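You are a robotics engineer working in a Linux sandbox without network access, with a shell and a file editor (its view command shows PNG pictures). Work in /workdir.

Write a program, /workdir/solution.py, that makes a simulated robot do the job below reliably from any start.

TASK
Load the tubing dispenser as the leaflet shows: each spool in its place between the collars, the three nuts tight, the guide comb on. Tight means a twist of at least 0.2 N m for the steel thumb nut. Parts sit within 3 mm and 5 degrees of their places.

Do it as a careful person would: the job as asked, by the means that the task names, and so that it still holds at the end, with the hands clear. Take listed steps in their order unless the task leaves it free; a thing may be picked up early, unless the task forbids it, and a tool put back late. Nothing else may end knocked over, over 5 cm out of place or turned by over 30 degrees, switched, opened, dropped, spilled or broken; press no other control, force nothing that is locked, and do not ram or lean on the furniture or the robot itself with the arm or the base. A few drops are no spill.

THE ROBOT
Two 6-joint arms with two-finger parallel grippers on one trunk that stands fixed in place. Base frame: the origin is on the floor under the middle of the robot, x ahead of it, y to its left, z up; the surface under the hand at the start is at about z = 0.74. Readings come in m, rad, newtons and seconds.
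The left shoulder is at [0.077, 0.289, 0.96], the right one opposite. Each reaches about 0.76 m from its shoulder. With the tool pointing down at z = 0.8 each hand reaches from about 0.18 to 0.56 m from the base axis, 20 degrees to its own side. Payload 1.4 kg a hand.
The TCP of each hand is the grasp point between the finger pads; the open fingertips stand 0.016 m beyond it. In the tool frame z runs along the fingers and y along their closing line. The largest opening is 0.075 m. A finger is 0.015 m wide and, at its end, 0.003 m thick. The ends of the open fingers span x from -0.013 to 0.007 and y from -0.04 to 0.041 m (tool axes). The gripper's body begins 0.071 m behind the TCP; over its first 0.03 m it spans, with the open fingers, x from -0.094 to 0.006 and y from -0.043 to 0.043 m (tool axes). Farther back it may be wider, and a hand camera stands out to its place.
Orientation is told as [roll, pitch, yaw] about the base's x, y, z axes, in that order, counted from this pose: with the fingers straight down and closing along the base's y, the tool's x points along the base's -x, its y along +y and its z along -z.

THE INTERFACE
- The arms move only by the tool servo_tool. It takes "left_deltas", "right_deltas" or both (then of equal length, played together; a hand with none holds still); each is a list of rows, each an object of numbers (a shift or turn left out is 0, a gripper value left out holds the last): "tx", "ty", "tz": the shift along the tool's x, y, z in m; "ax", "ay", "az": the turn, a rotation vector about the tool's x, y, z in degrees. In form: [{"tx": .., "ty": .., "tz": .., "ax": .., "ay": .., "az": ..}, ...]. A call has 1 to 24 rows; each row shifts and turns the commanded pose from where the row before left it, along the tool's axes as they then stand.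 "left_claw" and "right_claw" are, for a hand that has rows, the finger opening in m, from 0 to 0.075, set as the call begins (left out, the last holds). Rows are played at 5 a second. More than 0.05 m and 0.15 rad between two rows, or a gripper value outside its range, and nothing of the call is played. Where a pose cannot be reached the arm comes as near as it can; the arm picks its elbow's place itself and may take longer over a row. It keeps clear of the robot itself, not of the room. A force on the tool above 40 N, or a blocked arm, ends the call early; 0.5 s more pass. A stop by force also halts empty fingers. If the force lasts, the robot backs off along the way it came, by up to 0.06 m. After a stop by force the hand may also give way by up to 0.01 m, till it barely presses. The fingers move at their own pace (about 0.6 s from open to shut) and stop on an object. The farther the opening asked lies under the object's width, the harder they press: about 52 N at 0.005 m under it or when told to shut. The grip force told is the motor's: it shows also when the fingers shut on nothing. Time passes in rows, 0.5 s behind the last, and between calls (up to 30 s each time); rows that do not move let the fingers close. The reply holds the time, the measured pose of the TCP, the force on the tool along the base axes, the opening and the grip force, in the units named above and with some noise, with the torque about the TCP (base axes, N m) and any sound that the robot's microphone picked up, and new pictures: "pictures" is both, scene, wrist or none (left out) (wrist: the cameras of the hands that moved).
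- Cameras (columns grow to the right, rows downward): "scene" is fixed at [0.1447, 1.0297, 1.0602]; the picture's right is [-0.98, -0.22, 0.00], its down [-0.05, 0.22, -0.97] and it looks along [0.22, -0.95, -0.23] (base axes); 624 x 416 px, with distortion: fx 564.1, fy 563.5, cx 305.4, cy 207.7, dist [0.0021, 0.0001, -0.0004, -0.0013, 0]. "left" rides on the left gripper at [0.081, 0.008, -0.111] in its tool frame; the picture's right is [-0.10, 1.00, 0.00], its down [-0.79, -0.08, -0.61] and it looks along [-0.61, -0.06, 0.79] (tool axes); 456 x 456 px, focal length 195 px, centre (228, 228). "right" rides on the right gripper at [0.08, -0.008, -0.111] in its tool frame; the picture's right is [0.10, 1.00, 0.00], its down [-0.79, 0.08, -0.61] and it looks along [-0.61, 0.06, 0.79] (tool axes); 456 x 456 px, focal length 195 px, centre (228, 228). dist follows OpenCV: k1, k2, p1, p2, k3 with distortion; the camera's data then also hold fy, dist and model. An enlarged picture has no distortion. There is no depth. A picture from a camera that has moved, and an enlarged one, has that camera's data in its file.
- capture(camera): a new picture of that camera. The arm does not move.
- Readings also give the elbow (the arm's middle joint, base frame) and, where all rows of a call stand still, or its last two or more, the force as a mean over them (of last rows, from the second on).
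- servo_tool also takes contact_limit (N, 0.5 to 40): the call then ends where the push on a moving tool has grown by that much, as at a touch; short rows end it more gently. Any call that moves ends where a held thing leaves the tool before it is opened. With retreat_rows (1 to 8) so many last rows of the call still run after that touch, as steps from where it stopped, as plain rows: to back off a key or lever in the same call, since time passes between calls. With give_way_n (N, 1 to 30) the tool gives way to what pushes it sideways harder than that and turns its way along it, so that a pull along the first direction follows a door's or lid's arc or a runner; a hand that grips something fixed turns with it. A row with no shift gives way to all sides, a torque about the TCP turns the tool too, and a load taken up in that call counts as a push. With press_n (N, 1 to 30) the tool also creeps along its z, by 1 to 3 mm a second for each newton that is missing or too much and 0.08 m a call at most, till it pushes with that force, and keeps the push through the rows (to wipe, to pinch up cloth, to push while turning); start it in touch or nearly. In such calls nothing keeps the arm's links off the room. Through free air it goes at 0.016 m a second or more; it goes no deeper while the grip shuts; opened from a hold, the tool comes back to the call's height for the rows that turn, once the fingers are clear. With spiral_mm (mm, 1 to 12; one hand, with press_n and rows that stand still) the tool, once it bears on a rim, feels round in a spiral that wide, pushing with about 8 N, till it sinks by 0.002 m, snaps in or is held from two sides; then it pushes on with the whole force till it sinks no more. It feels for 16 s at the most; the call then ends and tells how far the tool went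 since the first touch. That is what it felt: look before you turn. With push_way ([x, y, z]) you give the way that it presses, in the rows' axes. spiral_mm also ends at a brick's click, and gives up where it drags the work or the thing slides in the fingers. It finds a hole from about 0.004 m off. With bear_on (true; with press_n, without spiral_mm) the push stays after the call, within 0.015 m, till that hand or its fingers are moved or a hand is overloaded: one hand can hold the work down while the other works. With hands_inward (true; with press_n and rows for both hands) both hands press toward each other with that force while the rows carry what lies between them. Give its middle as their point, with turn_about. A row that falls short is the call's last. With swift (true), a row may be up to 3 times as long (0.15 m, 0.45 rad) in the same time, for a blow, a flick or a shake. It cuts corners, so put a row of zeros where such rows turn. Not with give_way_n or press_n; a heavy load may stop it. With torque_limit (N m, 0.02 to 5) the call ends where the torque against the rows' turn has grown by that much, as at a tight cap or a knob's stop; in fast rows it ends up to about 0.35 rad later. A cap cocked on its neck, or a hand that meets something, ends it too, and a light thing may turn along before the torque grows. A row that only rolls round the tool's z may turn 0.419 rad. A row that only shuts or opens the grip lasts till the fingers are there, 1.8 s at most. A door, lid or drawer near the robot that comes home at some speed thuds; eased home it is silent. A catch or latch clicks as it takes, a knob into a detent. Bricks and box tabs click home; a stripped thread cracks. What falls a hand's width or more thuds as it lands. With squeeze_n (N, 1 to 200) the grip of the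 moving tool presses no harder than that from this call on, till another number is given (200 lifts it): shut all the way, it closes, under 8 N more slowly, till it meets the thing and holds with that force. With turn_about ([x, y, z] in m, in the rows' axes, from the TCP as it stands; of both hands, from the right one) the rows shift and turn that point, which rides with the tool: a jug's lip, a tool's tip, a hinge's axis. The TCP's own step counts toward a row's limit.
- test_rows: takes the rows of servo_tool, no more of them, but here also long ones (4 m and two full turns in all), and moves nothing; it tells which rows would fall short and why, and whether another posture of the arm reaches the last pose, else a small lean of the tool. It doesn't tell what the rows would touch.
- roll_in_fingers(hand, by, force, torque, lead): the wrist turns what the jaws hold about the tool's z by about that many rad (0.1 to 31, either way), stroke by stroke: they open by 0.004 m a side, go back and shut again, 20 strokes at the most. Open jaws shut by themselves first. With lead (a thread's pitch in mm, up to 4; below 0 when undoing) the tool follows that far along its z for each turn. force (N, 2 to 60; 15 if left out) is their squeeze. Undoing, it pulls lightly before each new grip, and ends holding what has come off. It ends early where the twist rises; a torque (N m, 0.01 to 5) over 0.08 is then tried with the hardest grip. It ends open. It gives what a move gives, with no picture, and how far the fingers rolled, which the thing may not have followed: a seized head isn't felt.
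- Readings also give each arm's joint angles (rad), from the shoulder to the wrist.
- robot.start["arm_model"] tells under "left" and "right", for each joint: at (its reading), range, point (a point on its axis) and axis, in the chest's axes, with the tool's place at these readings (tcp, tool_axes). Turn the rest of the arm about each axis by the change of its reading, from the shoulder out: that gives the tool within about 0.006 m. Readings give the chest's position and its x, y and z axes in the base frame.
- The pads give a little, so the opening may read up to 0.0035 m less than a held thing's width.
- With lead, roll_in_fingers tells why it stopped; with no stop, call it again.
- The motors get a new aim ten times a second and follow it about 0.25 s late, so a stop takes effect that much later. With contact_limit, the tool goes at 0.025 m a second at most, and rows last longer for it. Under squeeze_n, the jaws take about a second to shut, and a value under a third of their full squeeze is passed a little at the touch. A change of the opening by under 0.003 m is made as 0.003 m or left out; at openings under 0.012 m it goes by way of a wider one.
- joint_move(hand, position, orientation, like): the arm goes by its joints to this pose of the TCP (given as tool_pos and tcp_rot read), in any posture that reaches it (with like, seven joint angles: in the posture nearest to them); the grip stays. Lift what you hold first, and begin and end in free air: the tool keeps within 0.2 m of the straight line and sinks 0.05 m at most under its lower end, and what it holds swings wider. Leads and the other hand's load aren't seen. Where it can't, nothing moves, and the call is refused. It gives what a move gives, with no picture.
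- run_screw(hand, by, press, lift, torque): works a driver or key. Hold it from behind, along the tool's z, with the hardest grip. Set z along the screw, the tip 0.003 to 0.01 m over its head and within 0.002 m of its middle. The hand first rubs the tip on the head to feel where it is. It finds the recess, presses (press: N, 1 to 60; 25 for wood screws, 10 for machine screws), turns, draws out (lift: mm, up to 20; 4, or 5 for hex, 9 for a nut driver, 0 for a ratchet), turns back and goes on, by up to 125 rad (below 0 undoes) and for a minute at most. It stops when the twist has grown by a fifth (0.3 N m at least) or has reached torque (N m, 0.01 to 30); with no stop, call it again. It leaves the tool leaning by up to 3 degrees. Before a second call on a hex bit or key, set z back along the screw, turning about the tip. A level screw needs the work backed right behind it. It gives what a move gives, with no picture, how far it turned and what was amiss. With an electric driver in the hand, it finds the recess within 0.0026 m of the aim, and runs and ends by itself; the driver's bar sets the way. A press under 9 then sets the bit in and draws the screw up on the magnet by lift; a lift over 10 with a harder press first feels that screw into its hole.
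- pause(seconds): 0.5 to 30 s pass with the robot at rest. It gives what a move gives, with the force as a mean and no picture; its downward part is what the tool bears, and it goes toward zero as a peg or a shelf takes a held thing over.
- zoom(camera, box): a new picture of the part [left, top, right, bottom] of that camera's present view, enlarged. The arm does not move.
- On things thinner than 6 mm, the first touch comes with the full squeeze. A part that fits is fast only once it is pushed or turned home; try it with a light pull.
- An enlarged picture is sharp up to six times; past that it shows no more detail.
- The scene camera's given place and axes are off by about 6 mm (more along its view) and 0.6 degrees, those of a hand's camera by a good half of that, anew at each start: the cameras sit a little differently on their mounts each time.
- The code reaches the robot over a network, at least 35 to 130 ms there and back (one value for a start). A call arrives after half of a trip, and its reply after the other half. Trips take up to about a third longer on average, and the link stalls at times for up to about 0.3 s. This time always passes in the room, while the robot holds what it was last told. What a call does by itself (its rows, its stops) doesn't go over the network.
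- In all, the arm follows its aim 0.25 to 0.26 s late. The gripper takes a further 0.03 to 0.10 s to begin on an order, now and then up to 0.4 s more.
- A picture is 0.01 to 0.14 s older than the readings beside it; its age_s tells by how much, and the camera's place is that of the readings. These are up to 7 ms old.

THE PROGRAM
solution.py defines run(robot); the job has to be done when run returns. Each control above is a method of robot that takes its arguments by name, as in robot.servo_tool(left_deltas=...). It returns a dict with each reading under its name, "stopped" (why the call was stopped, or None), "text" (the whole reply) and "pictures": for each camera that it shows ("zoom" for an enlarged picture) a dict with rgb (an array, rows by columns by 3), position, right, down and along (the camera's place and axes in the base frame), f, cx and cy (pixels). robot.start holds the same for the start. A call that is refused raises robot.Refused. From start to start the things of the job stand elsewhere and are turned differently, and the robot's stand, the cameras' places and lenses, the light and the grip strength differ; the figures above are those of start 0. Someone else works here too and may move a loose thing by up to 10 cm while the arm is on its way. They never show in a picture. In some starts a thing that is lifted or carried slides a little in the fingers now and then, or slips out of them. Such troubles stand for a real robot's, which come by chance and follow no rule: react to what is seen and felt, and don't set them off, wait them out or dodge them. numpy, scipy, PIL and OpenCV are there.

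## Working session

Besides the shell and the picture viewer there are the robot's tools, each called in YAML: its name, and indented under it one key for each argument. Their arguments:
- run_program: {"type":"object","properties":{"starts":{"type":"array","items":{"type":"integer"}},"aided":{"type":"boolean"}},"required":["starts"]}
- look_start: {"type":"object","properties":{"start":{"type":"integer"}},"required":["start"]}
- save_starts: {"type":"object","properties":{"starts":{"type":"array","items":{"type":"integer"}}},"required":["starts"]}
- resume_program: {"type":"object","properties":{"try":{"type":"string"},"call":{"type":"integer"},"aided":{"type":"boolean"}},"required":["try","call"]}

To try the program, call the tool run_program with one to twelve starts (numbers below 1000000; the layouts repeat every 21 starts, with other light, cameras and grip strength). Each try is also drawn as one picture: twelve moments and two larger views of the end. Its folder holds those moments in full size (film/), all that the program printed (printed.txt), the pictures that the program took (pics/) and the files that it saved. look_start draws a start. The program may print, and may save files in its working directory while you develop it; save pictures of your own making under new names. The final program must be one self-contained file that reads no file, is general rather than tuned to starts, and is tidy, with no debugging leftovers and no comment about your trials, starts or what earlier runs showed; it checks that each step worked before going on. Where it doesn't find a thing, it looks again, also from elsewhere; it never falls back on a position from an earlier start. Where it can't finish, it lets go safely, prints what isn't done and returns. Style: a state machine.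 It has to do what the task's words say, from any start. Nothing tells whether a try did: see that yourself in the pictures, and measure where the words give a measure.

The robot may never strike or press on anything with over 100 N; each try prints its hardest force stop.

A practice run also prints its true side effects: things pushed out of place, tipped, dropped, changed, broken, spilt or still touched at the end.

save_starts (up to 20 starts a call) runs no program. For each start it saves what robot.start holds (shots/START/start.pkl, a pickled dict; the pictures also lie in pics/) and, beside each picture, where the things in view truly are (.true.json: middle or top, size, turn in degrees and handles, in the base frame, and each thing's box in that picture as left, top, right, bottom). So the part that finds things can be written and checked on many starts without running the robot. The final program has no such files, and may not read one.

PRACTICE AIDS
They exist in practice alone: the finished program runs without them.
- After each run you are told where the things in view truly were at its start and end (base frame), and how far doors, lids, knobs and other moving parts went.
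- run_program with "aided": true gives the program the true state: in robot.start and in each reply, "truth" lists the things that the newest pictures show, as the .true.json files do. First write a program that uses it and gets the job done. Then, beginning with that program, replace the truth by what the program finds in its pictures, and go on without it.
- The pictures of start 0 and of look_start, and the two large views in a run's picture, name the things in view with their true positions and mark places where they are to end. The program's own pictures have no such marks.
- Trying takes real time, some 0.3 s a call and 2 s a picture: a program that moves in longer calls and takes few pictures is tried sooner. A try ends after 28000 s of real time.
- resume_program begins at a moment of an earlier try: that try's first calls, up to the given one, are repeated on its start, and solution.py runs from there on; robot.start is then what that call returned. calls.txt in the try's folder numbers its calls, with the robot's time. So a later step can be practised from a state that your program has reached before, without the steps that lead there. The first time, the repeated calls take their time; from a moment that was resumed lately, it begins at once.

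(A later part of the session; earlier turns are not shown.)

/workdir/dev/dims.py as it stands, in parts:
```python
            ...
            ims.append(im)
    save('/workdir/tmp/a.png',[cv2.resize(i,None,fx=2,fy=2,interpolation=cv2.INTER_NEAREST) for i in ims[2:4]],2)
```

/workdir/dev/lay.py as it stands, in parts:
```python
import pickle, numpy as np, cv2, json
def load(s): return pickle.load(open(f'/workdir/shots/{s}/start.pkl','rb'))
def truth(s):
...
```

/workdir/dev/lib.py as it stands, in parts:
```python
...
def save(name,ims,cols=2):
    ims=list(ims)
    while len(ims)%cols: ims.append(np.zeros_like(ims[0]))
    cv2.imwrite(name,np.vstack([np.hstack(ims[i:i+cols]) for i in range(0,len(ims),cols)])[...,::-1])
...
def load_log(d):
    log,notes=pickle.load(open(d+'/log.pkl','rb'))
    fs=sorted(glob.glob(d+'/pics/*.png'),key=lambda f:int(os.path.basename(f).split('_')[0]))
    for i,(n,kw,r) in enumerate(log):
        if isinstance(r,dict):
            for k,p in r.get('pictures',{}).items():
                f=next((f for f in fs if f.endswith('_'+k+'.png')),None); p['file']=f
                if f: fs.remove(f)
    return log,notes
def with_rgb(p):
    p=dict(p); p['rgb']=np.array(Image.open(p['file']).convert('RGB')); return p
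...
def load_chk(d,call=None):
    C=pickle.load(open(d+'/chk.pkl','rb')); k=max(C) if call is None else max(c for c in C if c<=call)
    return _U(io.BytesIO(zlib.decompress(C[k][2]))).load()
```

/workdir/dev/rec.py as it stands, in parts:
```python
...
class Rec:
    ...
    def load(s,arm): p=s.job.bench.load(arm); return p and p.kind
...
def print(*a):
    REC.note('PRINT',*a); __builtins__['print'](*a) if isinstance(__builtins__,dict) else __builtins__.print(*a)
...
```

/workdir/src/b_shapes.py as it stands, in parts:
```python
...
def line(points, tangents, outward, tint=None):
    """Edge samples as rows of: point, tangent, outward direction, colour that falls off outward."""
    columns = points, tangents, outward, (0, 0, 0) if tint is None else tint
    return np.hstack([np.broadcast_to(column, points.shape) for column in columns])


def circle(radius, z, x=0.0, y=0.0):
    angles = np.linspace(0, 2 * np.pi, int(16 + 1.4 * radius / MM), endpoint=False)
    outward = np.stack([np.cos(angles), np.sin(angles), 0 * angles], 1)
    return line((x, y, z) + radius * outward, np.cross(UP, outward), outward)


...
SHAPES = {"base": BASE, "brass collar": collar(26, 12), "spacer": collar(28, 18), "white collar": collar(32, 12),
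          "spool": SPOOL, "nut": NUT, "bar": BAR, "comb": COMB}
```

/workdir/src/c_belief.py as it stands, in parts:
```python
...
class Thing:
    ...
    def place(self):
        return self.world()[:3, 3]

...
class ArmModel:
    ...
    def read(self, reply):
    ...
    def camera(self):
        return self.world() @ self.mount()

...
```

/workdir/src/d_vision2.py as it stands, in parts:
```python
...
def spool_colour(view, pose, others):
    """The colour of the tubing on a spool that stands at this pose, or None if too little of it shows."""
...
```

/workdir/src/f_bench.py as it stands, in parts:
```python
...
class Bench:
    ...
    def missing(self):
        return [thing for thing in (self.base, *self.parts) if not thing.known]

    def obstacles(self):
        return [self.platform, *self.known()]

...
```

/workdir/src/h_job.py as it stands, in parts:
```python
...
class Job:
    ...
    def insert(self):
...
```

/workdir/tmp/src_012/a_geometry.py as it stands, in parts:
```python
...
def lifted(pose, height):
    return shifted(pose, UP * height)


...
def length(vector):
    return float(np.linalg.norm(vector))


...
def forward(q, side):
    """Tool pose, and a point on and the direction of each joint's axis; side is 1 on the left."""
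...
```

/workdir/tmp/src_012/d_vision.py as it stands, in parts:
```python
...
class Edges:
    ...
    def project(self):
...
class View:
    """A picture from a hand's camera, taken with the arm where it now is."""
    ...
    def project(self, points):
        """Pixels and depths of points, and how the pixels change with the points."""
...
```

run_program:
  starts: [0,5,7,14,9,19,3,11]
  aided: true

```text
start 0: the program ran to its end; ended at 462 s after 305 calls; force stops 0; side effects: none; picture: runs/027_start0/film.png
truly, at the start (base frame, m): brass foot collar middle [0.287, -0.171, 0.75], turned -86.0 degrees; brass foot collar middle [0.291, -0.232, 0.75], turned -86.0 degrees; brass foot collar middle [0.295, -0.294, 0.75], turned -86.0 degrees; black tubing spool middle [0.357, 0.417, 0.762], turned -23.0 degrees; red tubing spool middle [0.265, 0.333, 0.762], turned 177.0 degrees; blue tubing spool middle [0.445, 0.413, 0.762], turned 17.0 degrees; black spacer middle [0.349, -0.166, 0.753], turned -86.0 degrees; black spacer middle [0.353, -0.228, 0.753], turned -86.0 degrees; black spacer middle [0.357, -0.29, 0.753], turned -86.0 degrees; yellow tubing spool middle [0.441, 0.325, 0.762], turned -103.0 degrees; green tubing spool middle [0.269, 0.421, 0.762], turned -63.0 degrees; orange tubing spool middle [0.353, 0.329, 0.762], turned -143.0 degrees; white brake collar middle [0.41, -0.162, 0.75], turned -86.0 degrees; white brake collar middle [0.415, -0.224, 0.75], turned -86.0 degrees; white brake collar middle [0.419, -0.286, 0.75], turned -86.0 degrees; top bar middle [0.276, 0.112, 0.746], turned 95.0 degrees
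truly, at the end (base frame, m): brass foot collar middle [0.39, 0.07, 0.758], turned -58.0 degrees; brass foot collar middle [0.389, 0.158, 0.758], turned -44.0 degrees; brass foot collar middle [0.39, -0.018, 0.758], turned -68.0 degrees; black tubing spool middle [0.39, 0.158, 0.782], turned -69.0 degrees; red tubing spool middle [0.265, 0.333, 0.762], turned 177.0 degrees; blue tubing spool middle [0.445, 0.413, 0.762], turned 17.0 degrees; black spacer middle [0.349, -0.166, 0.753], turned -86.0 degrees; black spacer middle [0.353, -0.228, 0.753], turned -86.0 degrees; black spacer middle [0.357, -0.29, 0.753], turned -86.0 degrees; yellow tubing spool middle [0.441, 0.325, 0.762], turned -103.0 degrees; green tubing spool middle [0.269, 0.421, 0.762], turned -63.0 degrees; orange tubing spool middle [0.353, 0.329, 0.762], turned -143.0 degrees; white brake collar middle [0.41, -0.162, 0.75], turned -86.0 degrees; white brake collar middle [0.415, -0.224, 0.75], turned -86.0 degrees; white brake collar middle [0.419, -0.286, 0.75], turned -86.0 degrees; top bar middle [0.276, 0.112, 0.746], turned 95.0 degrees
Step 3: the brass collar is not where it was.
Step 5: no spool is to be found.
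Step 5: no spool is to be found.
Step 5: no spool is to be found.
Step 5: no spool is to be found.
placed 4 tight 0 calls 305 real 481 s

start 5: the program ran to its end; ended at 1379 s after 664 calls; force stops 0; side effects: td comb is still touched; picture: runs/027_start5/film.png
truly, at the start (base frame, m): brass foot collar middle [0.416, -0.252, 0.75], turned -80.0 degrees; brass foot collar middle [0.426, -0.313, 0.75], turned -80.0 degrees; brass foot collar middle [0.437, -0.374, 0.75], turned -80.0 degrees; black tubing spool middle [0.529, 0.414, 0.762], turned -10.0 degrees; red tubing spool middle [0.458, 0.312, 0.762], turned -170.0 degrees; blue tubing spool middle [0.616, 0.429, 0.762], turned 30.0 degrees; black spacer middle [0.477, -0.241, 0.753], turned -80.0 degrees; black spacer middle [0.487, -0.302, 0.753], turned -80.0 degrees; black spacer middle [0.498, -0.363, 0.753], turned -80.0 degrees; yellow tubing spool middle [0.631, 0.343, 0.762], turned -90.0 degrees; green tubing spool middle [0.442, 0.398, 0.762], turned -50.0 degrees; orange tubing spool middle [0.545, 0.327, 0.762], turned -130.0 degrees; white brake collar middle [0.538, -0.231, 0.75], turned -80.0 degrees; white brake collar middle [0.548, -0.292, 0.75], turned -80.0 degrees; white brake collar middle [0.559, -0.353, 0.75], turned -80.0 degrees; top bar middle [0.42, 0.043, 0.746], turned 78.0 degrees
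truly, at the end (base frame, m): brass foot collar middle [0.54, 0.107, 0.758], turned -47.0 degrees; black tubing spool middle [0.54, 0.108, 0.782], turned -43.0 degrees; red tubing spool middle [0.54, 0.02, 0.782], turned 158.0 degrees; blue tubing spool middle [0.54, -0.068, 0.782], turned -40.0 degrees; black spacer middle [0.54, 0.108, 0.809], turned -47.0 degrees; black spacer middle [0.54, 0.02, 0.809], turned -41.0 degrees; black spacer middle [0.54, -0.068, 0.809], turned -45.0 degrees; yellow tubing spool middle [0.54, 0.108, 0.836], turned -116.0 degrees; green tubing spool middle [0.54, 0.02, 0.836], turned -95.0 degrees; orange tubing spool middle [0.54, -0.068, 0.836], turned -171.0 degrees; white brake collar middle [0.54, 0.108, 0.86], turned -47.0 degrees; white brake collar middle [0.54, 0.02, 0.86], turned -46.0 degrees; white brake collar middle [0.539, -0.068, 0.86], turned -44.0 degrees; top bar middle [0.54, 0.02, 0.873], turned 90.0 degrees; tube guide comb middle [0.443, -0.014, 0.915], turned -82.0 degrees; steel thumb nut middle [0.54, 0.108, 0.887], turned -2.0 degrees
Step 20: the base is not where it was.
Step 20: no clear way for the arm.
Step 20: no clear way for the arm.
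Step 20: no clear way for the arm.
placed 19 tight 3 calls 664 real 1678 s

start 7: the program ran to its end; ended at 602 s after 420 calls; force stops 0; side effects: none; picture: runs/027_start7/film.png
truly, at the start (base frame, m): brass foot collar middle [0.377, -0.26, 0.75], turned -89.0 degrees; brass foot collar middle [0.379, -0.322, 0.75], turned -89.0 degrees; brass foot collar middle [0.38, -0.383, 0.75], turned -89.0 degrees; black tubing spool middle [0.369, 0.319, 0.762], turned -18.0 degrees; red tubing spool middle [0.284, 0.228, 0.762], turned -178.0 degrees; blue tubing spool middle [0.457, 0.322, 0.762], turned 22.0 degrees; black spacer middle [0.439, -0.258, 0.753], turned -89.0 degrees; black spacer middle [0.441, -0.32, 0.753], turned -89.0 degrees; black spacer middle [0.442, -0.382, 0.753], turned -89.0 degrees; yellow tubing spool middle [0.46, 0.234, 0.762], turned -98.0 degrees; green tubing spool middle [0.281, 0.316, 0.762], turned -58.0 degrees; orange tubing spool middle [0.372, 0.231, 0.762], turned -138.0 degrees; white brake collar middle [0.501, -0.257, 0.75], turned -89.0 degrees; white brake collar middle [0.503, -0.319, 0.75], turned -89.0 degrees; white brake collar middle [0.504, -0.381, 0.75], turned -89.0 degrees; top bar middle [0.274, -0.056, 0.746], turned -99.0 degrees
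truly, at the end (base frame, m): black tubing spool middle [0.39, 0.058, 0.782], turned -56.0 degrees; red tubing spool middle [0.39, -0.03, 0.782], turned 154.0 degrees; blue tubing spool middle [0.39, -0.118, 0.782], turned 2.0 degrees; black spacer middle [0.39, -0.03, 0.809], turned -50.0 degrees; black spacer middle [0.39, -0.118, 0.809], turned -45.0 degrees; yellow tubing spool middle [0.39, 0.058, 0.836], turned -124.0 degrees; green tubing spool middle [0.281, 0.316, 0.762], turned -58.0 degrees; orange tubing spool middle [0.372, 0.231, 0.762], turned -138.0 degrees; white brake collar middle [0.501, -0.257, 0.75], turned -89.0 degrees; white brake collar middle [0.503, -0.319, 0.75], turned -89.0 degrees; white brake collar middle [0.504, -0.381, 0.75], turned -89.0 degrees; top bar middle [0.274, -0.056, 0.746], turned -99.0 degrees; tube guide comb middle [0.206, 0.024, 0.755], turned -89.0 degrees; steel thumb nut middle [0.563, -0.255, 0.751], turned -89.0 degrees; steel thumb nut middle [0.565, -0.317, 0.751], turned -89.0 degrees; steel thumb nut middle [0.566, -0.379, 0.751], turned -89.0 degrees
Step 6: the spool is not where it was.
Step 11: no spool is to be found.
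Step 11: no spool is to be found.
Step 11: no spool is to be found.
Step 11: no spool is to be found.
placed 10 tight 0 calls 420 real 679 s

start 14: the program ran to its end; ended at 1558 s after 763 calls; force stops 0; side effects: none; picture: runs/027_start14/film.png
truly, at the start (base frame, m): brass foot collar middle [0.504, -0.204, 0.75], turned -88.0 degrees; brass foot collar middle [0.506, -0.266, 0.75], turned -88.0 degrees; brass foot collar middle [0.508, -0.328, 0.75], turned -88.0 degrees; black tubing spool middle [0.501, 0.416, 0.762], turned -16.0 degrees; red tubing spool middle [0.418, 0.323, 0.762], turned -176.0 degrees; blue tubing spool middle [0.588, 0.422, 0.762], turned 24.0 degrees; black spacer middle [0.566, -0.202, 0.753], turned -88.0 degrees; black spacer middle [0.568, -0.264, 0.753], turned -88.0 degrees; black spacer middle [0.57, -0.326, 0.753], turned -88.0 degrees; yellow tubing spool middle [0.594, 0.334, 0.762], turned -96.0 degrees; green tubing spool middle [0.413, 0.41, 0.762], turned -56.0 degrees; orange tubing spool middle [0.506, 0.328, 0.762], turned -136.0 degrees; white brake collar middle [0.628, -0.2, 0.75], turned -88.0 degrees; white brake collar middle [0.63, -0.262, 0.75], turned -88.0 degrees; white brake collar middle [0.632, -0.324, 0.75], turned -88.0 degrees; top bar middle [0.416, 0.112, 0.746], turned 92.0 degrees
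truly, at the end (base frame, m): brass foot collar middle [0.538, 0.158, 0.758], turned -55.0 degrees; brass foot collar middle [0.539, 0.071, 0.758], turned -53.0 degrees; brass foot collar middle [0.539, -0.018, 0.758], turned -53.0 degrees; black tubing spool middle [0.537, 0.158, 0.782], turned -47.0 degrees; red tubing spool middle [0.539, 0.07, 0.782], turned 154.0 degrees; blue tubing spool middle [0.54, -0.018, 0.782], turned -22.0 degrees; black spacer middle [0.539, -0.018, 0.809], turned -69.0 degrees; black spacer middle [0.538, 0.07, 0.809], turned -54.0 degrees; black spacer middle [0.537, 0.158, 0.809], turned -40.0 degrees; yellow tubing spool middle [0.537, 0.158, 0.836], turned -116.0 degrees; green tubing spool middle [0.538, 0.07, 0.836], turned -99.0 degrees; orange tubing spool middle [0.539, -0.018, 0.836], turned -173.0 degrees; white brake collar middle [0.54, -0.018, 0.86], turned -68.0 degrees; white brake collar middle [0.538, 0.071, 0.86], turned -54.0 degrees; white brake collar middle [0.537, 0.158, 0.86], turned -41.0 degrees; top bar middle [0.538, 0.07, 0.873], turned 91.0 degrees
Step 21: no clear way for the arm.
Step 21: no clear way for the arm.
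The dispenser is loaded.
placed 20 tight 3 calls 763 real 1769 s

start 9: the program ran to its end; ended at 683 s after 463 calls; force stops 0; side effects: td nut0 is still touched; picture: runs/027_start9/film.png
truly, at the start (base frame, m): brass foot collar middle [0.498, -0.128, 0.75], turned -109.0 degrees; brass foot collar middle [0.478, -0.187, 0.75], turned -109.0 degrees; brass foot collar middle [0.459, -0.246, 0.75], turned -109.0 degrees; black tubing spool middle [0.484, 0.445, 0.762], turned -29.0 degrees; red tubing spool middle [0.384, 0.371, 0.762], turned 171.0 degrees; blue tubing spool middle [0.571, 0.431, 0.762], turned 11.0 degrees; black spacer middle [0.557, -0.148, 0.753], turned -109.0 degrees; black spacer middle [0.537, -0.207, 0.753], turned -109.0 degrees; black spacer middle [0.517, -0.265, 0.753], turned -109.0 degrees; yellow tubing spool middle [0.558, 0.345, 0.762], turned -109.0 degrees; green tubing spool middle [0.397, 0.458, 0.762], turned -69.0 degrees; orange tubing spool middle [0.471, 0.358, 0.762], turned -149.0 degrees; white brake collar middle [0.616, -0.168, 0.75], turned -109.0 degrees; white brake collar middle [0.596, -0.227, 0.75], turned -109.0 degrees; white brake collar middle [0.576, -0.285, 0.75], turned -109.0 degrees; top bar middle [0.422, 0.114, 0.746], turned -95.0 degrees
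truly, at the end (base frame, m): black tubing spool middle [0.539, 0.208, 0.782], turned -58.0 degrees; red tubing spool middle [0.54, 0.121, 0.782], turned 139.0 degrees; blue tubing spool middle [0.54, 0.031, 0.782], turned -28.0 degrees; black spacer middle [0.54, 0.208, 0.809], turned -78.0 degrees; black spacer middle [0.54, 0.12, 0.809], turned -74.0 degrees; black spacer middle [0.54, 0.033, 0.809], turned -78.0 degrees; yellow tubing spool middle [0.54, 0.208, 0.836], turned -125.0 degrees; green tubing spool middle [0.54, 0.12, 0.836], turned -114.0 degrees; orange tubing spool middle [0.54, 0.032, 0.836], turned 173.0 degrees; white brake collar middle [0.54, 0.208, 0.86], turned -39.0 degrees; white brake collar middle [0.54, 0.12, 0.86], turned -72.0 degrees; white brake collar middle [0.541, 0.032, 0.86], turned -77.0 degrees; top bar middle [0.54, 0.121, 0.873], turned -90.0 degrees; tube guide comb middle [0.341, 0.074, 0.755], turned -80.0 degrees; steel thumb nut middle [0.661, -0.19, 0.872], turned -109.0 degrees; steel thumb nut middle [0.655, -0.247, 0.751], turned -109.0 degrees
Step 18: no clear way for the arm.
Step 18: no clear way for the arm.
Step 18: no clear way for the arm.
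Step 18: no clear way for the arm.
placed 17 tight 0 calls 463 real 786 s

start 19: the program ran to its end; ended at 1430 s after 668 calls; force stops 0; side effects: none; picture: runs/027_start19/film.png
truly, at the start (base frame, m): brass foot collar middle [0.442, -0.069, 0.75], turned -84.0 degrees; brass foot collar middle [0.449, -0.131, 0.75], turned -84.0 degrees; brass foot collar middle [0.456, -0.192, 0.75], turned -84.0 degrees; black tubing spool middle [0.489, 0.547, 0.762], turned -34.0 degrees; red tubing spool middle [0.382, 0.483, 0.762], turned 166.0 degrees; blue tubing spool middle [0.574, 0.526, 0.762], turned 6.0 degrees; black spacer middle [0.504, -0.062, 0.753], turned -84.0 degrees; black spacer middle [0.51, -0.124, 0.753], turned -84.0 degrees; black spacer middle [0.517, -0.186, 0.753], turned -84.0 degrees; yellow tubing spool middle [0.552, 0.44, 0.762], turned -114.0 degrees; green tubing spool middle [0.403, 0.569, 0.762], turned -74.0 degrees; orange tubing spool middle [0.467, 0.462, 0.762], turned -154.0 degrees; white brake collar middle [0.565, -0.056, 0.75], turned -84.0 degrees; white brake collar middle [0.572, -0.117, 0.75], turned -84.0 degrees; white brake collar middle [0.579, -0.179, 0.75], turned -84.0 degrees; top bar middle [0.373, 0.242, 0.746], turned -100.0 degrees
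truly, at the end (base frame, m): brass foot collar middle [0.489, 0.17, 0.758], turned -56.0 degrees; brass foot collar middle [0.488, 0.258, 0.758], turned -41.0 degrees; black tubing spool middle [0.488, 0.258, 0.782], turned -62.0 degrees; red tubing spool middle [0.488, 0.17, 0.782], turned 118.0 degrees; blue tubing spool middle [0.489, 0.082, 0.782], turned -43.0 degrees; black spacer middle [0.488, 0.258, 0.809], turned -50.0 degrees; black spacer middle [0.489, 0.17, 0.809], turned -57.0 degrees; black spacer middle [0.489, 0.082, 0.809], turned -56.0 degrees; yellow tubing spool middle [0.488, 0.258, 0.836], turned -136.0 degrees; green tubing spool middle [0.488, 0.17, 0.836], turned -128.0 degrees; orange tubing spool middle [0.49, 0.082, 0.836], turned 159.0 degrees; white brake collar middle [0.488, 0.258, 0.86], turned -54.0 degrees; white brake collar middle [0.488, 0.17, 0.86], turned -61.0 degrees; top bar middle [0.489, 0.171, 0.873], turned -90.0 degrees; tube guide comb middle [0.439, 0.17, 0.767], turned -89.0 degrees; steel thumb nut middle [0.488, 0.258, 0.887], turned -2.0 degrees
Step 20: no clear way for the arm.
Step 21: no clear way for the arm.
Step 21: no clear way for the arm.
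The dispenser is loaded.
placed 20 tight 3 calls 668 real 1580 s

start 3: the program ran to its end; ended at 39 s after 24 calls; force stops 0; side effects: none; picture: runs/027_start3/film.png
truly, at the start (base frame, m): brass foot collar middle [0.421, -0.114, 0.75], turned -76.0 degrees; brass foot collar middle [0.436, -0.174, 0.75], turned -76.0 degrees; brass foot collar middle [0.451, -0.234, 0.75], turned -76.0 degrees; black tubing spool middle [0.437, 0.495, 0.762], turned -30.0 degrees; red tubing spool middle [0.335, 0.425, 0.762], turned 170.0 degrees; blue tubing spool middle [0.524, 0.48, 0.762], turned 10.0 degrees; black spacer middle [0.482, -0.099, 0.753], turned -76.0 degrees; black spacer middle [0.496, -0.159, 0.753], turned -76.0 degrees; black spacer middle [0.511, -0.22, 0.753], turned -76.0 degrees; yellow tubing spool middle [0.508, 0.393, 0.762], turned -110.0 degrees; green tubing spool middle [0.351, 0.511, 0.762], turned -70.0 degrees; orange tubing spool middle [0.422, 0.409, 0.762], turned -150.0 degrees; white brake collar middle [0.542, -0.084, 0.75], turned -76.0 degrees; white brake collar middle [0.557, -0.145, 0.75], turned -76.0 degrees; white brake collar middle [0.571, -0.205, 0.75], turned -76.0 degrees; top bar middle [0.34, 0.153, 0.746], turned -89.0 degrees
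truly, at the end (base frame, m): brass foot collar middle [0.421, -0.114, 0.75], turned -76.0 degrees; brass foot collar middle [0.436, -0.174, 0.75], turned -76.0 degrees; brass foot collar middle [0.451, -0.234, 0.75], turned -76.0 degrees; black tubing spool middle [0.437, 0.495, 0.762], turned -30.0 degrees; red tubing spool middle [0.335, 0.425, 0.762], turned 170.0 degrees; blue tubing spool middle [0.524, 0.48, 0.762], turned 10.0 degrees; black spacer middle [0.482, -0.099, 0.753], turned -76.0 degrees; black spacer middle [0.496, -0.159, 0.753], turned -76.0 degrees; black spacer middle [0.511, -0.22, 0.753], turned -76.0 degrees; yellow tubing spool middle [0.508, 0.393, 0.762], turned -110.0 degrees; green tubing spool middle [0.351, 0.511, 0.762], turned -70.0 degrees; orange tubing spool middle [0.422, 0.409, 0.762], turned -150.0 degrees; white brake collar middle [0.542, -0.084, 0.75], turned -76.0 degrees; white brake collar middle [0.557, -0.145, 0.75], turned -76.0 degrees; white brake collar middle [0.571, -0.205, 0.75], turned -76.0 degrees; top bar middle [0.34, 0.153, 0.746], turned -89.0 degrees
Step 1: the right arm was stopped: stopped in row 8 (right hand): the arm was blocked (forearm on something outside); the commanded pose is now the measured one.
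Traceback (most recent call last):
  File "solution.py", line 1678, in run
    job.state=job.step() if hasattr(job,'step') else job.state()
              ~~~~~~~~^^
  File "solution.py", line 1316, in step
    return self.state()
           ~~~~~~~~~~^^
  File "solution.py", line 1363, in recover
    if bench.load(arm) is None and arm.opening < self.plan.grasp.opening - 3 * MM and arm is self.plan.arm:
                                                 ^^^^^^^^^^^^^^^
AttributeError: 'NoneType' object has no attribute 'grasp'

placed 0 tight 0 calls 24 real 53 s

start 11: the program ran to its end; ended at 1390 s after 690 calls; force stops 0; side effects: none; picture: runs/027_start11/film.png
truly, at the start (base frame, m): brass foot collar middle [0.437, -0.207, 0.75], turned -96.0 degrees; brass foot collar middle [0.431, -0.269, 0.75], turned -96.0 degrees; brass foot collar middle [0.425, -0.33, 0.75], turned -96.0 degrees; black tubing spool middle [0.541, 0.392, 0.762], turned -15.0 degrees; red tubing spool middle [0.46, 0.297, 0.762], turned -175.0 degrees; blue tubing spool middle [0.628, 0.399, 0.762], turned 25.0 degrees; black spacer middle [0.499, -0.213, 0.753], turned -96.0 degrees; black spacer middle [0.493, -0.275, 0.753], turned -96.0 degrees; black spacer middle [0.487, -0.337, 0.753], turned -96.0 degrees; yellow tubing spool middle [0.636, 0.311, 0.762], turned -95.0 degrees; green tubing spool middle [0.453, 0.385, 0.762], turned -55.0 degrees; orange tubing spool middle [0.548, 0.304, 0.762], turned -135.0 degrees; white brake collar middle [0.561, -0.219, 0.75], turned -96.0 degrees; white brake collar middle [0.555, -0.281, 0.75], turned -96.0 degrees; white brake collar middle [0.548, -0.343, 0.75], turned -96.0 degrees; top bar middle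 [0.425, -0.023, 0.746], turned -80.0 degrees
truly, at the end (base frame, m): brass foot collar middle [0.54, 0.108, 0.758], turned -64.0 degrees; brass foot collar middle [0.54, 0.02, 0.758], turned -67.0 degrees; brass foot collar middle [0.541, -0.068, 0.758], turned -64.0 degrees; black tubing spool middle [0.54, 0.109, 0.782], turned -57.0 degrees; red tubing spool middle [0.541, 0.02, 0.782], turned 155.0 degrees; blue tubing spool middle [0.541, -0.068, 0.782], turned 5.0 degrees; black spacer middle [0.54, 0.108, 0.809], turned -70.0 degrees; black spacer middle [0.54, 0.021, 0.809], turned -65.0 degrees; black spacer middle [0.54, -0.068, 0.809], turned -64.0 degrees; yellow tubing spool middle [0.54, 0.108, 0.836], turned -118.0 degrees; green tubing spool middle [0.54, 0.02, 0.836], turned -98.0 degrees; orange tubing spool middle [0.54, -0.068, 0.836], turned -172.0 degrees; white brake collar middle [0.54, 0.108, 0.86], turned -66.0 degrees; white brake collar middle [0.541, 0.02, 0.86], turned -64.0 degrees; white brake collar middle [0.54, -0.068, 0.86], turned -63.0 degrees; top bar middle [0.54, 0.021, 0.873], turned -89.0 degrees
Step 21: no clear way for the arm.
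Step 21: no clear way for the arm.
The dispenser is loaded.
placed 20 tight 3 calls 690 real 1594 s
```

```bash
cd /workdir; tail -8 runs/027_start3/notes.txt | cut -c1-200 | head -4; tail -3 runs/027_start3/calls.txt | cut -c1-200; python3 - <<'E'
import sys; sys.path.insert(0,'dev')
from lib import *
log,notes=load_log('runs/027_start3'); print(log[-1][2]['text'])
for s in (0,7):
    j=load_chk(f'runs/027_start{s}'); print(s,[(t.kind,t.colour) for t in j.bench.missing()])
    print([(t.colour,t.place()) for t in j.bench.parts if t.kind=='spool'])
E
grep -n "spool\|PRINT\|== s" runs/027_start0/notes.txt | head -60 | cut -c1-150
```

```text
  File "solution.py", line 1316, in step
    return self.state()
           ~~~~~~~~~~^^
  File "solution.py", line 1363, in recover
22 36.1 s servo_tool
23 36.1 s capture
24 38.9 s servo_tool
clock: 38.9
left_tool_pos: [0.3511, 0.3703, 0.9771]
left_tcp_rot: [-0.014, -0.117, 0.174]
left_force: [-0.1, 0.0, 0.8]
left_moment: [-0.01, -0.02, 0.01]
left_opening: 0.0749
left_grip_force: 0.1
left_joint angles: [-0.241, 0.162, 0.0, 1.646, 1.216, 1.548, -0.065]
left_elbow: [0.121, 0.3152, 1.22]
right_tool_pos: [0.4707, -0.3718, 0.9701]
right_tcp_rot: [0.157, -0.492, -0.066]
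right_force: [-1.5, 0.3, -1.0]
right_moment: [0.02, -0.16, 0.02]
right_opening: 0.0749
right_grip_force: 0.0
right_joint angles: [-0.251, 0.298, 0.0, 1.555, 0.831, 1.328, -0.169]
right_elbow: [0.154, -0.324, 1.2119]
right joints allow a turn about the tool's z of: [2.269, -1.92]
the right forearm leant on something, up to 13 N
chest position: [-0.0001, -0.0, 0.9601]
chest axes: [[1.0, -0.0001, 0.0], [0.0001, 1.0, -0.0001], [0.0, 0.0001, 1.0]]
stops so far: 1
stopped in row 8 (right hand): the arm was blocked (forearm on something outside); the commanded pose is now the measured one
0 [('spool', 'red'), ('spool', 'green')]
[('black', array([0.38, 0.17, 0.76])), ('red', array([0., 0., 0.])), ('blue', array([0.43, 0.42, 0.74])), ('yellow', array([0.43, 0.34, 0.74])), ('green', array([0., 0., 0.])), ('orange', array([0.34, 0.34, 0.74]))]
7 [('spool', 'green')]
[('black', array([0.39, 0.04, 0.76])), ('red', array([ 0.39, -0.05,  0.76])), ('blue', array([ 0.39, -0.13,  0.76])), ('yellow', array([0.39, 0.04, 0.82])), ('green', array([0., 0., 0.])), ('orange', array([0.38, 0.22, 0.74]))]
3:[0] == survey 0
16:[5]    fit spool 0.56/296 | 
17:[5]    fit spool 0.45/245 | 
22:[11]    fit spool 0.70/301 | 
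28:[17]    fit spool 0.58/284 | 
29:[17] == search 0
44:[45]    fit base 0.78/624 | spool 0.41/158
84:[92] PRINT Step 3: the brass collar is not where it was.
86:[95] == search 2
95:[113]    fit base 0.86/611 | spool 0.30/30
103:[130]    fit base 0.79/608 | spool 0.42/164
126:[158] == pick 3 spool left tilt 25 merit 1.04 
127:[161]    fit spool 0.90/295 | 
128:[163]    fit spool 0.88/295 | 
130:[167]    fit spool 0.88/259 | 
134:[170]    fit spool 0.87/260 | 
140:[176]    fit spool 0.92/270 | 
142:[176] PRINT Step 5: no spool is to be found.
144:[178] == search 4
145:[180]    fit base 0.77/567 | spool 0.12/8
165:[219] PRINT Step 5: no spool is to be found.
167:[221] == search 4
168:[223]    fit base 0.76/567 | spool 0.21/44
175:[239]    fit base 0.84/565 | spool 0.40/30
188:[262] PRINT Step 5: no spool is to be found.
190:[264] == search 4
191:[266]    fit base 0.76/566 | spool 0.35/48
211:[305] PRINT Step 5: no spool is to be found.
```

View /workdir/runs/027_start3/film.png

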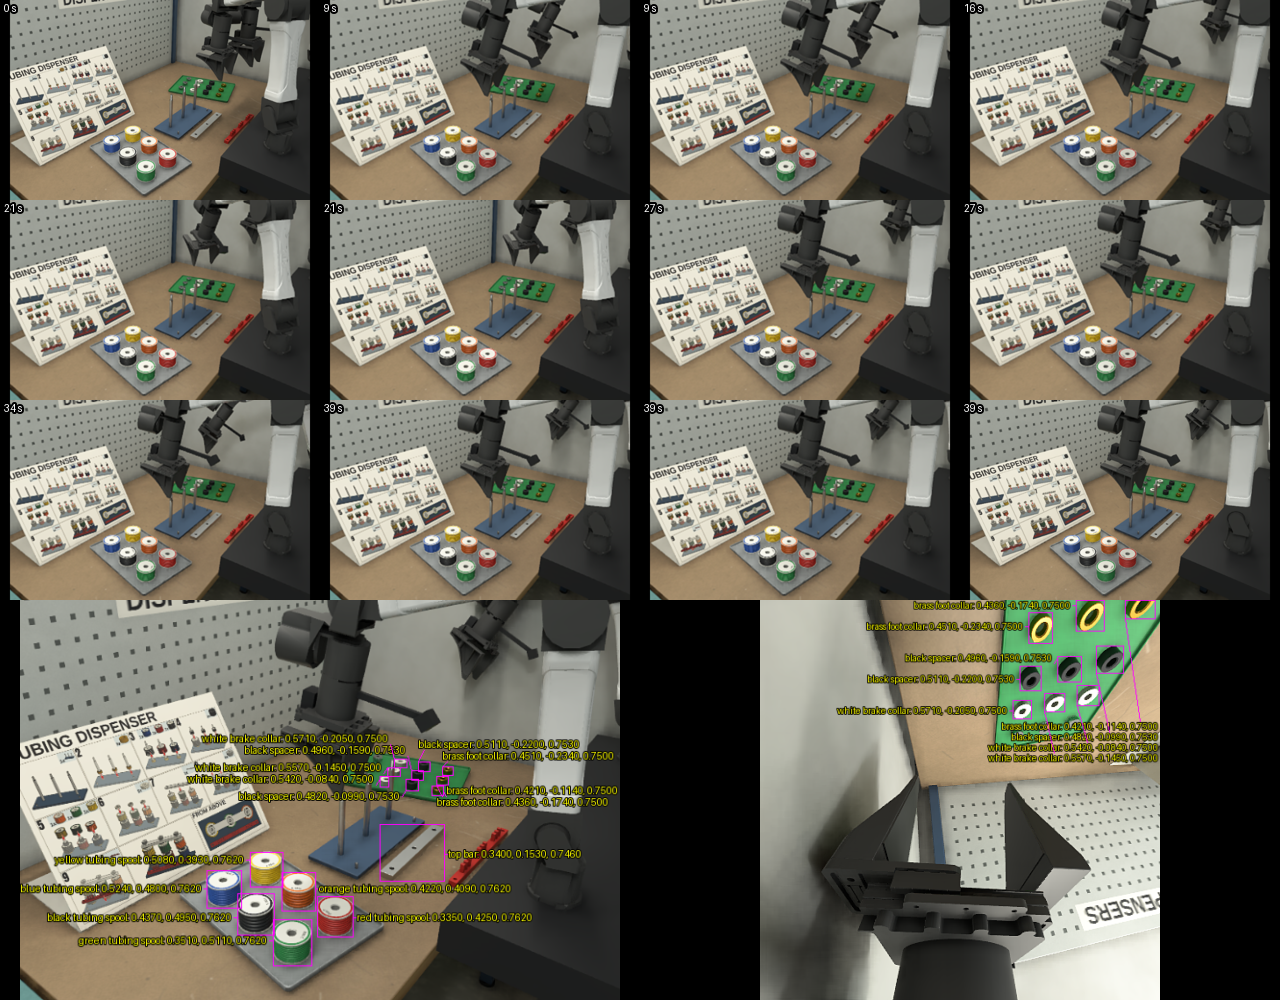

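```bash
cd /workdir; python3 - <<'E'
import sys; sys.path.insert(0,'dev')
from lib import *
import json
ims=[]
for s in range(20):
    st=pickle.load(open(f'shots/{s}/start.pkl','rb'))
    xs=np.arange(1.05,0.0,-0.005); ys=np.arange(0.9,-0.9,-0.005)
    P=np.dstack([*np.meshgrid(xs,ys,indexing='ij'),np.full((len(xs),len(ys)),0.74)])
    p=st['pictures']['scene']
    L=(P-np.array(p['position']))@np.array([p['right'],p['down'],p['along']]).T
    px=np.array([p['cx'],p['cy']])+p['f']*L[...,:2]/L[...,2:]
    im=cv2.remap(np.ascontiguousarray(p['rgb']),px.astype(np.float32),None,cv2.INTER_LINEAR)
    for y in (-0.4,-0.5,-0.6): cv2.line(im,(int((0.9-y)/0.005),0),(int((0.9-y)/0.005),300),(255,0,0),1)
    for x in (0.8,0.9): cv2.line(im,(0,int((1.05-x)/0.005)),(400,int((1.05-x)/0.005)),(255,0,0),1)
    cv2.putText(im,str(s),(4,16),0,0.6,(255,255,0),2); ims.append(im)
save('tmp/a.png',ims,4)
E
```

```text
(no output)
```

View /workdir/tmp/a.png

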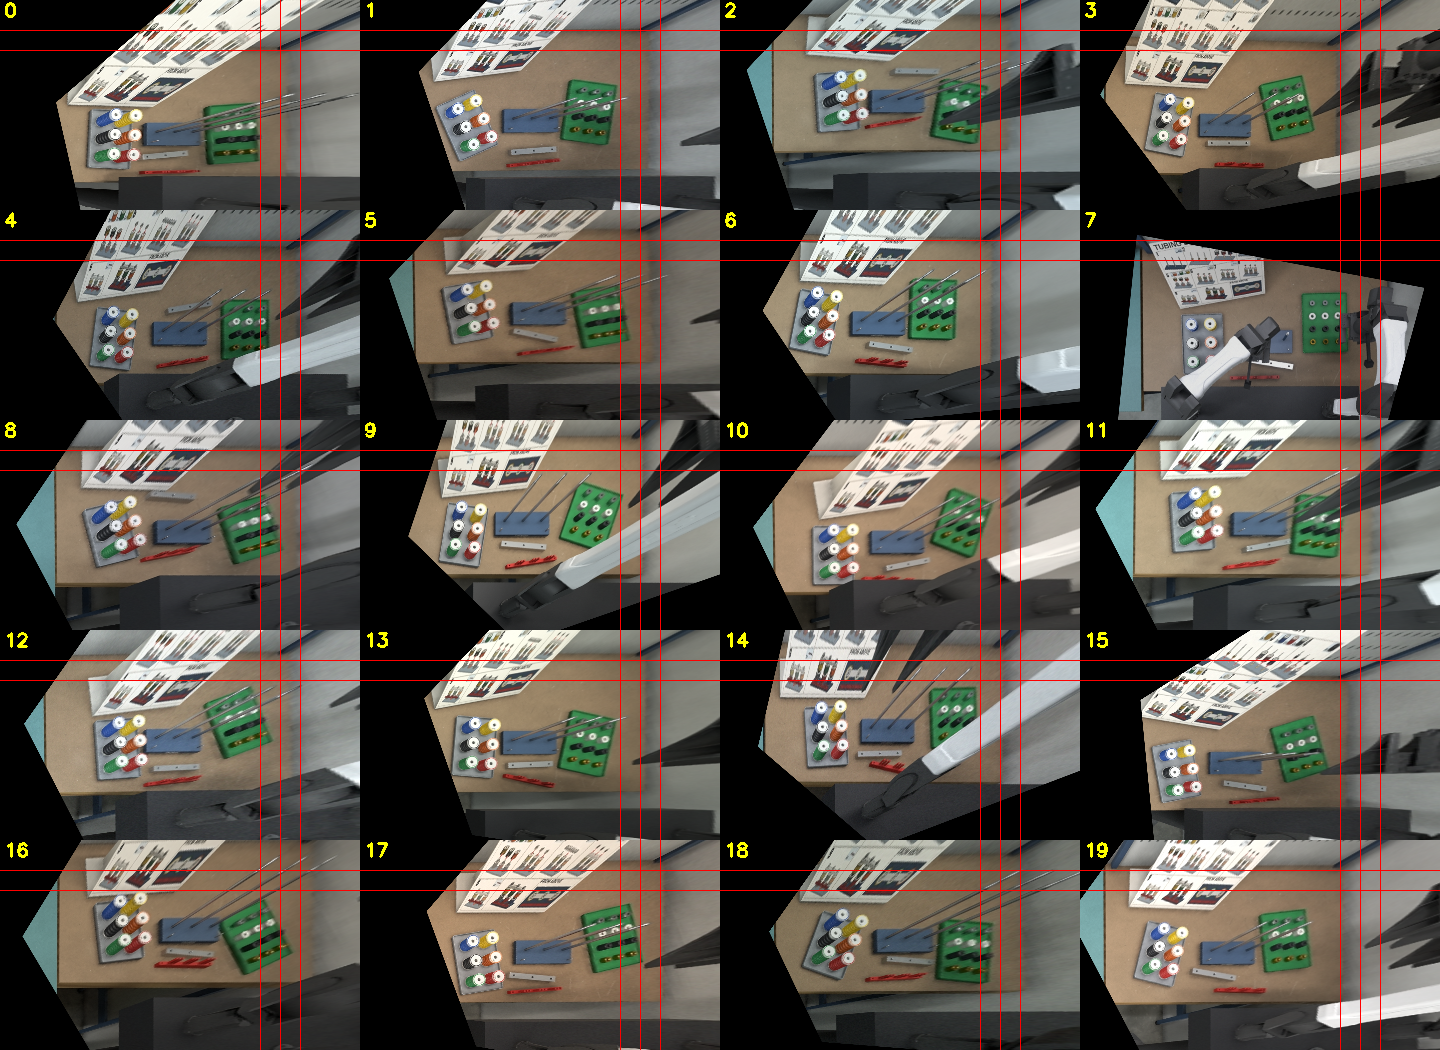

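```bash
cd /workdir; python3 - <<'E'
import sys; sys.path.insert(0,'dev')
from lib import *
for s in (3,19):
    log,notes=load_log(f'runs/027_start{s}')
    best_=[]
    for i,(n,kw,r) in enumerate(log):
        if isinstance(r,dict):
            p,pts,ax=forward(np.delete(r['right_joint angles'],2),-1); best_.append((pts[:,1].min(),i,pts[2:5].ravel(),p[:3,3]))
    print(s,*min(best_,key=lambda b:b[0]))
ims=[]
for s,cs in ((3,(7,9,23)),(19,(7,9))):
    log,notes=load_log(f'runs/027_start{s}')
    print([ (i,list(r['pictures'])) for i,(n,kw,r) in enumerate(log[:30]) if isinstance(r,dict) and r.get('pictures')])
    for i,(n,kw,r) in enumerate(log[:24]):
        if isinstance(r,dict) and 'right' in r.get('pictures',{}) and r['right_tool_pos'][1]<-0.28:
            ims.append(with_rgb(r['pictures']['right'])['rgb']); print(s,i,r['right_tool_pos'])
save('tmp/a.png',ims[:6],3)
E
ls runs/027_start3/film
```

```text
00_0s.png
01_9s.png
02_9s.png
03_16s.png
04_21s.png
05_21s.png
06_27s.png
07_27s.png
08_34s.png
09_39s.png
10_39s.png
11_39s.pngTraceback (most recent call last):
  File "<stdin>", line 8, in <module>
KeyError: 'right_joint angles'
```

View /workdir/tmp/a.png

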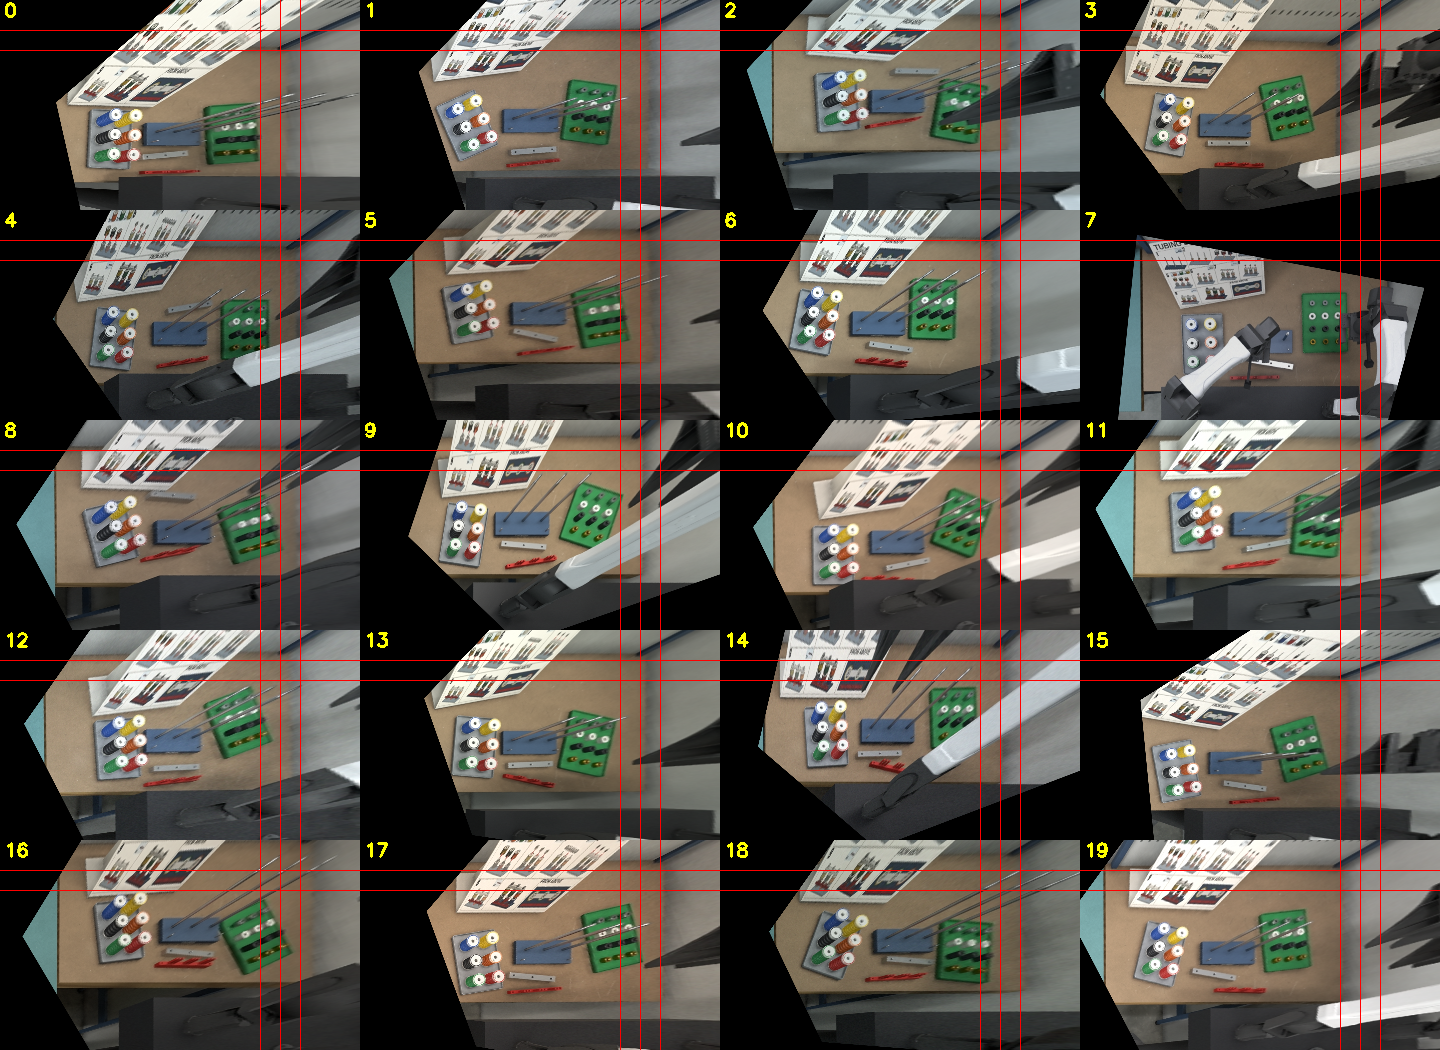

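```bash
cd /workdir; rm tmp/a.png; python3 - <<'E'
import sys; sys.path.insert(0,'dev')
from lib import *
ims=[]
for s in (3,19):
    log,notes=load_log(f'runs/027_start{s}')
    best_=[]
    for i,(n,kw,r) in enumerate(log):
        if isinstance(r,dict) and 'right_joint angles' in r:
            p,pts,ax=forward(np.delete(r['right_joint angles'],2),-1); best_.append((pts[:,1].min(),i,pts[2:5].ravel(),p[:3,3]))
            if 'leant' in r['text'] or 'something' in r['text']: print('LEANT',i)
    print(s,*min(best_,key=lambda b:b[0]))
    k=0
    for i,(n,kw,r) in enumerate(log[:24]):
        if isinstance(r,dict) and 'right' in r.get('pictures',{}) and r['pictures']['right']['position'][1]<-0.28 and k<2:
            p=with_rgb(r['pictures']['right']); k+=1
            xs=np.arange(0.9,0.0,-0.002); ys=np.arange(-0.1,-0.7,-0.002)
            P=np.dstack([*np.meshgrid(xs,ys,indexing='ij'),np.full((len(xs),len(ys)),0.74)])
            L=(P-np.array(p['position']))@np.array([p['right'],p['down'],p['along']]).T
            im=cv2.remap(p['rgb'],(np.array([p['cx'],p['cy']])+p['f']*L[...,:2]/L[...,2:]).astype(np.float32),None,cv2.INTER_LINEAR)
            for y in (-0.4,-0.45,-0.5): cv2.line(im,(int((-0.1-y)/0.002),0),(int((-0.1-y)/0.002),500),(255,0,0),1)
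            ims.append(im)
save('tmp/a.png',ims,4)
E
grep -l "leant" runs/027*/log.pkl
```

```text
LEANT 24
3 -0.3949347534859366 24 [ 0.15 -0.32  1.21  0.4  -0.39  1.2   0.43 -0.39  1.14] [ 0.47 -0.37  0.97]
19 -0.366719683079016 642 [ 0.11 -0.31  1.22  0.36 -0.36  1.23  0.38 -0.37  1.15] [ 0.37 -0.37  0.98]
runs/027_start3/log.pkl
```

View /workdir/tmp/a.png

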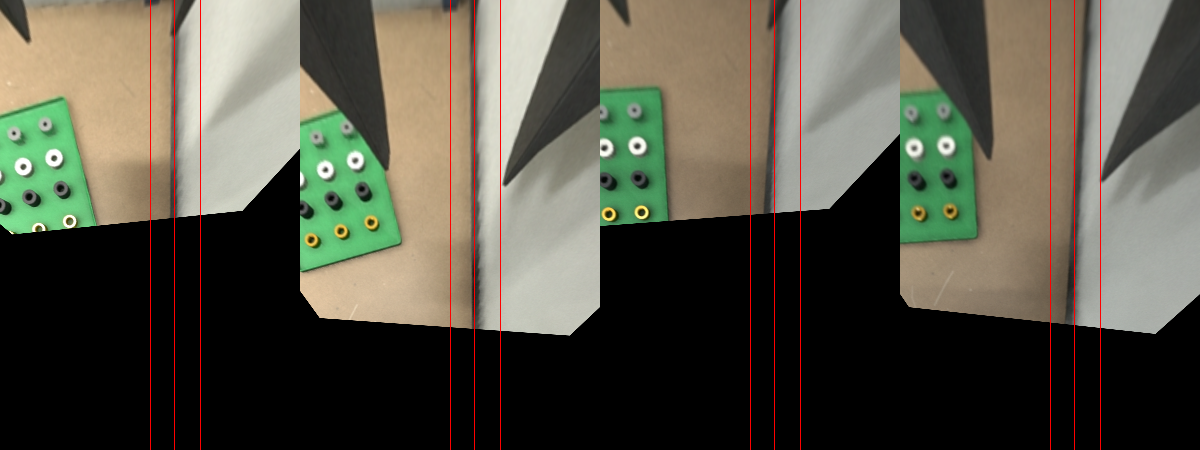

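```bash
cd /workdir; cat > dev/disc.py <<'E'
# disc.py RUN call kind: candidates in a picture, using the checkpointed job's arm errors
import sys; sys.path.insert(0,'/workdir/dev')
from lib import *
def view_at(d,call,job=None):
    log,_=load_log(d); base=pickle.load(open(d+'/fits.pkl','rb'))[0]; job=job or load_chk(d)
    r=log[call-base][2]; (k,p),=r['pictures'].items()
    last=next(x[2] for x in log[call-base::-1] if isinstance(x[2],dict) and 'left_joint angles' in x[2])
    for a in job.bench.arms: a.read(last)
    arm=min(job.bench.arms,key=lambda a:length(a.camera()[:3,3]-p['position']))
    return job,View(arm,with_rgb(p))
if __name__=='__main__':
    d='/workdir/runs/'+sys.argv[1]; ims=[]
    for c in sys.argv[3:]:
        job,v=view_at(d,int(c)); kind=sys.argv[2]; im=v.rgb.copy()
        for m,pose in (round_candidates if SHAPES[kind].round else long_candidates)(v,kind):
            print(c,v.arm.name,'%.2f'%m,pose[:3,3],spool_colour(v,pose,job.bench.obstacles()) if kind=='spool' else '')
            u=v.project(lifted(pose,SHAPES[kind].height)[None,:3,3])[0][0]; cv2.circle(im,tuple(int(x) for x in u),3,(255,0,255),-1)
        ims.append(im)
    save('/workdir/tmp/a.png',ims,min(3,len(ims)))
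E
grep capture runs/027_start0/calls.txt | head -20 | tr '\n' ' '; python3 dev/disc.py 027_start0 spool 11 15 17
```

```text
3 4.8 s capture 5 9.9 s capture 7 13.8 s capture 9 16.9 s capture 11 20.7 s capture 13 23.7 s capture 15 27.4 s capture 17 30.3 s capture 19 34.4 s capture 21 37.9 s capture 23 41.1 s capture 25 44.1 s capture 28 49.8 s capture 30 53.3 s capture 32 55.7 s capture 34 58.4 s capture 37 63.3 s capture 39 65.5 s capture 41 68.5 s capture 43 70.9 s capture 11 left 1.11 [0.43 0.33 0.74] None
11 left 0.41 [0.34 0.34 0.74] orange
11 left 0.20 [0.68 0.31 0.74] None
11 left 0.19 [0.61 0.24 0.74] blue
11 left 0.17 [0.86 0.38 0.74] None
11 left 0.17 [0.6  0.38 0.74] None
11 left 0.15 [0.8  0.42 0.74] None
11 left 0.12 [0.78 0.36 0.74] None
11 left 0.12 [0.52 0.34 0.74] None
15 left 0.21 [0.78 0.26 0.74] None
15 left 0.19 [0.73 0.61 0.74] None
15 left 0.18 [0.78 0.12 0.74] None
15 left 0.17 [0.66 0.4  0.74] None
15 left 0.17 [0.85 0.61 0.74] None
15 left 0.17 [0.79 0.38 0.74] None
15 left 0.16 [0.55 0.47 0.74] None
15 left 0.16 [0.56 0.52 0.74] None
15 left 0.15 [0.59 0.57 0.74] None
15 left 0.15 [0.59 0.36 0.74] None
17 left 1.04 [0.43 0.34 0.74] None
17 left 1.01 [0.34 0.34 0.74] orange
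17 left 0.84 [0.35 0.42 0.74] black
17 left 0.78 [0.43 0.42 0.74] None
17 left 0.59 [0.26 0.43 0.74] None
17 left 0.38 [0.26 0.34 0.74] red
17 left 0.24 [0.68 0.38 0.74] None
17 left 0.15 [0.59 0.35 0.74] None
17 left 0.15 [0.54 0.47 0.74] None
17 left 0.14 [0.6  0.46 0.74] None
```

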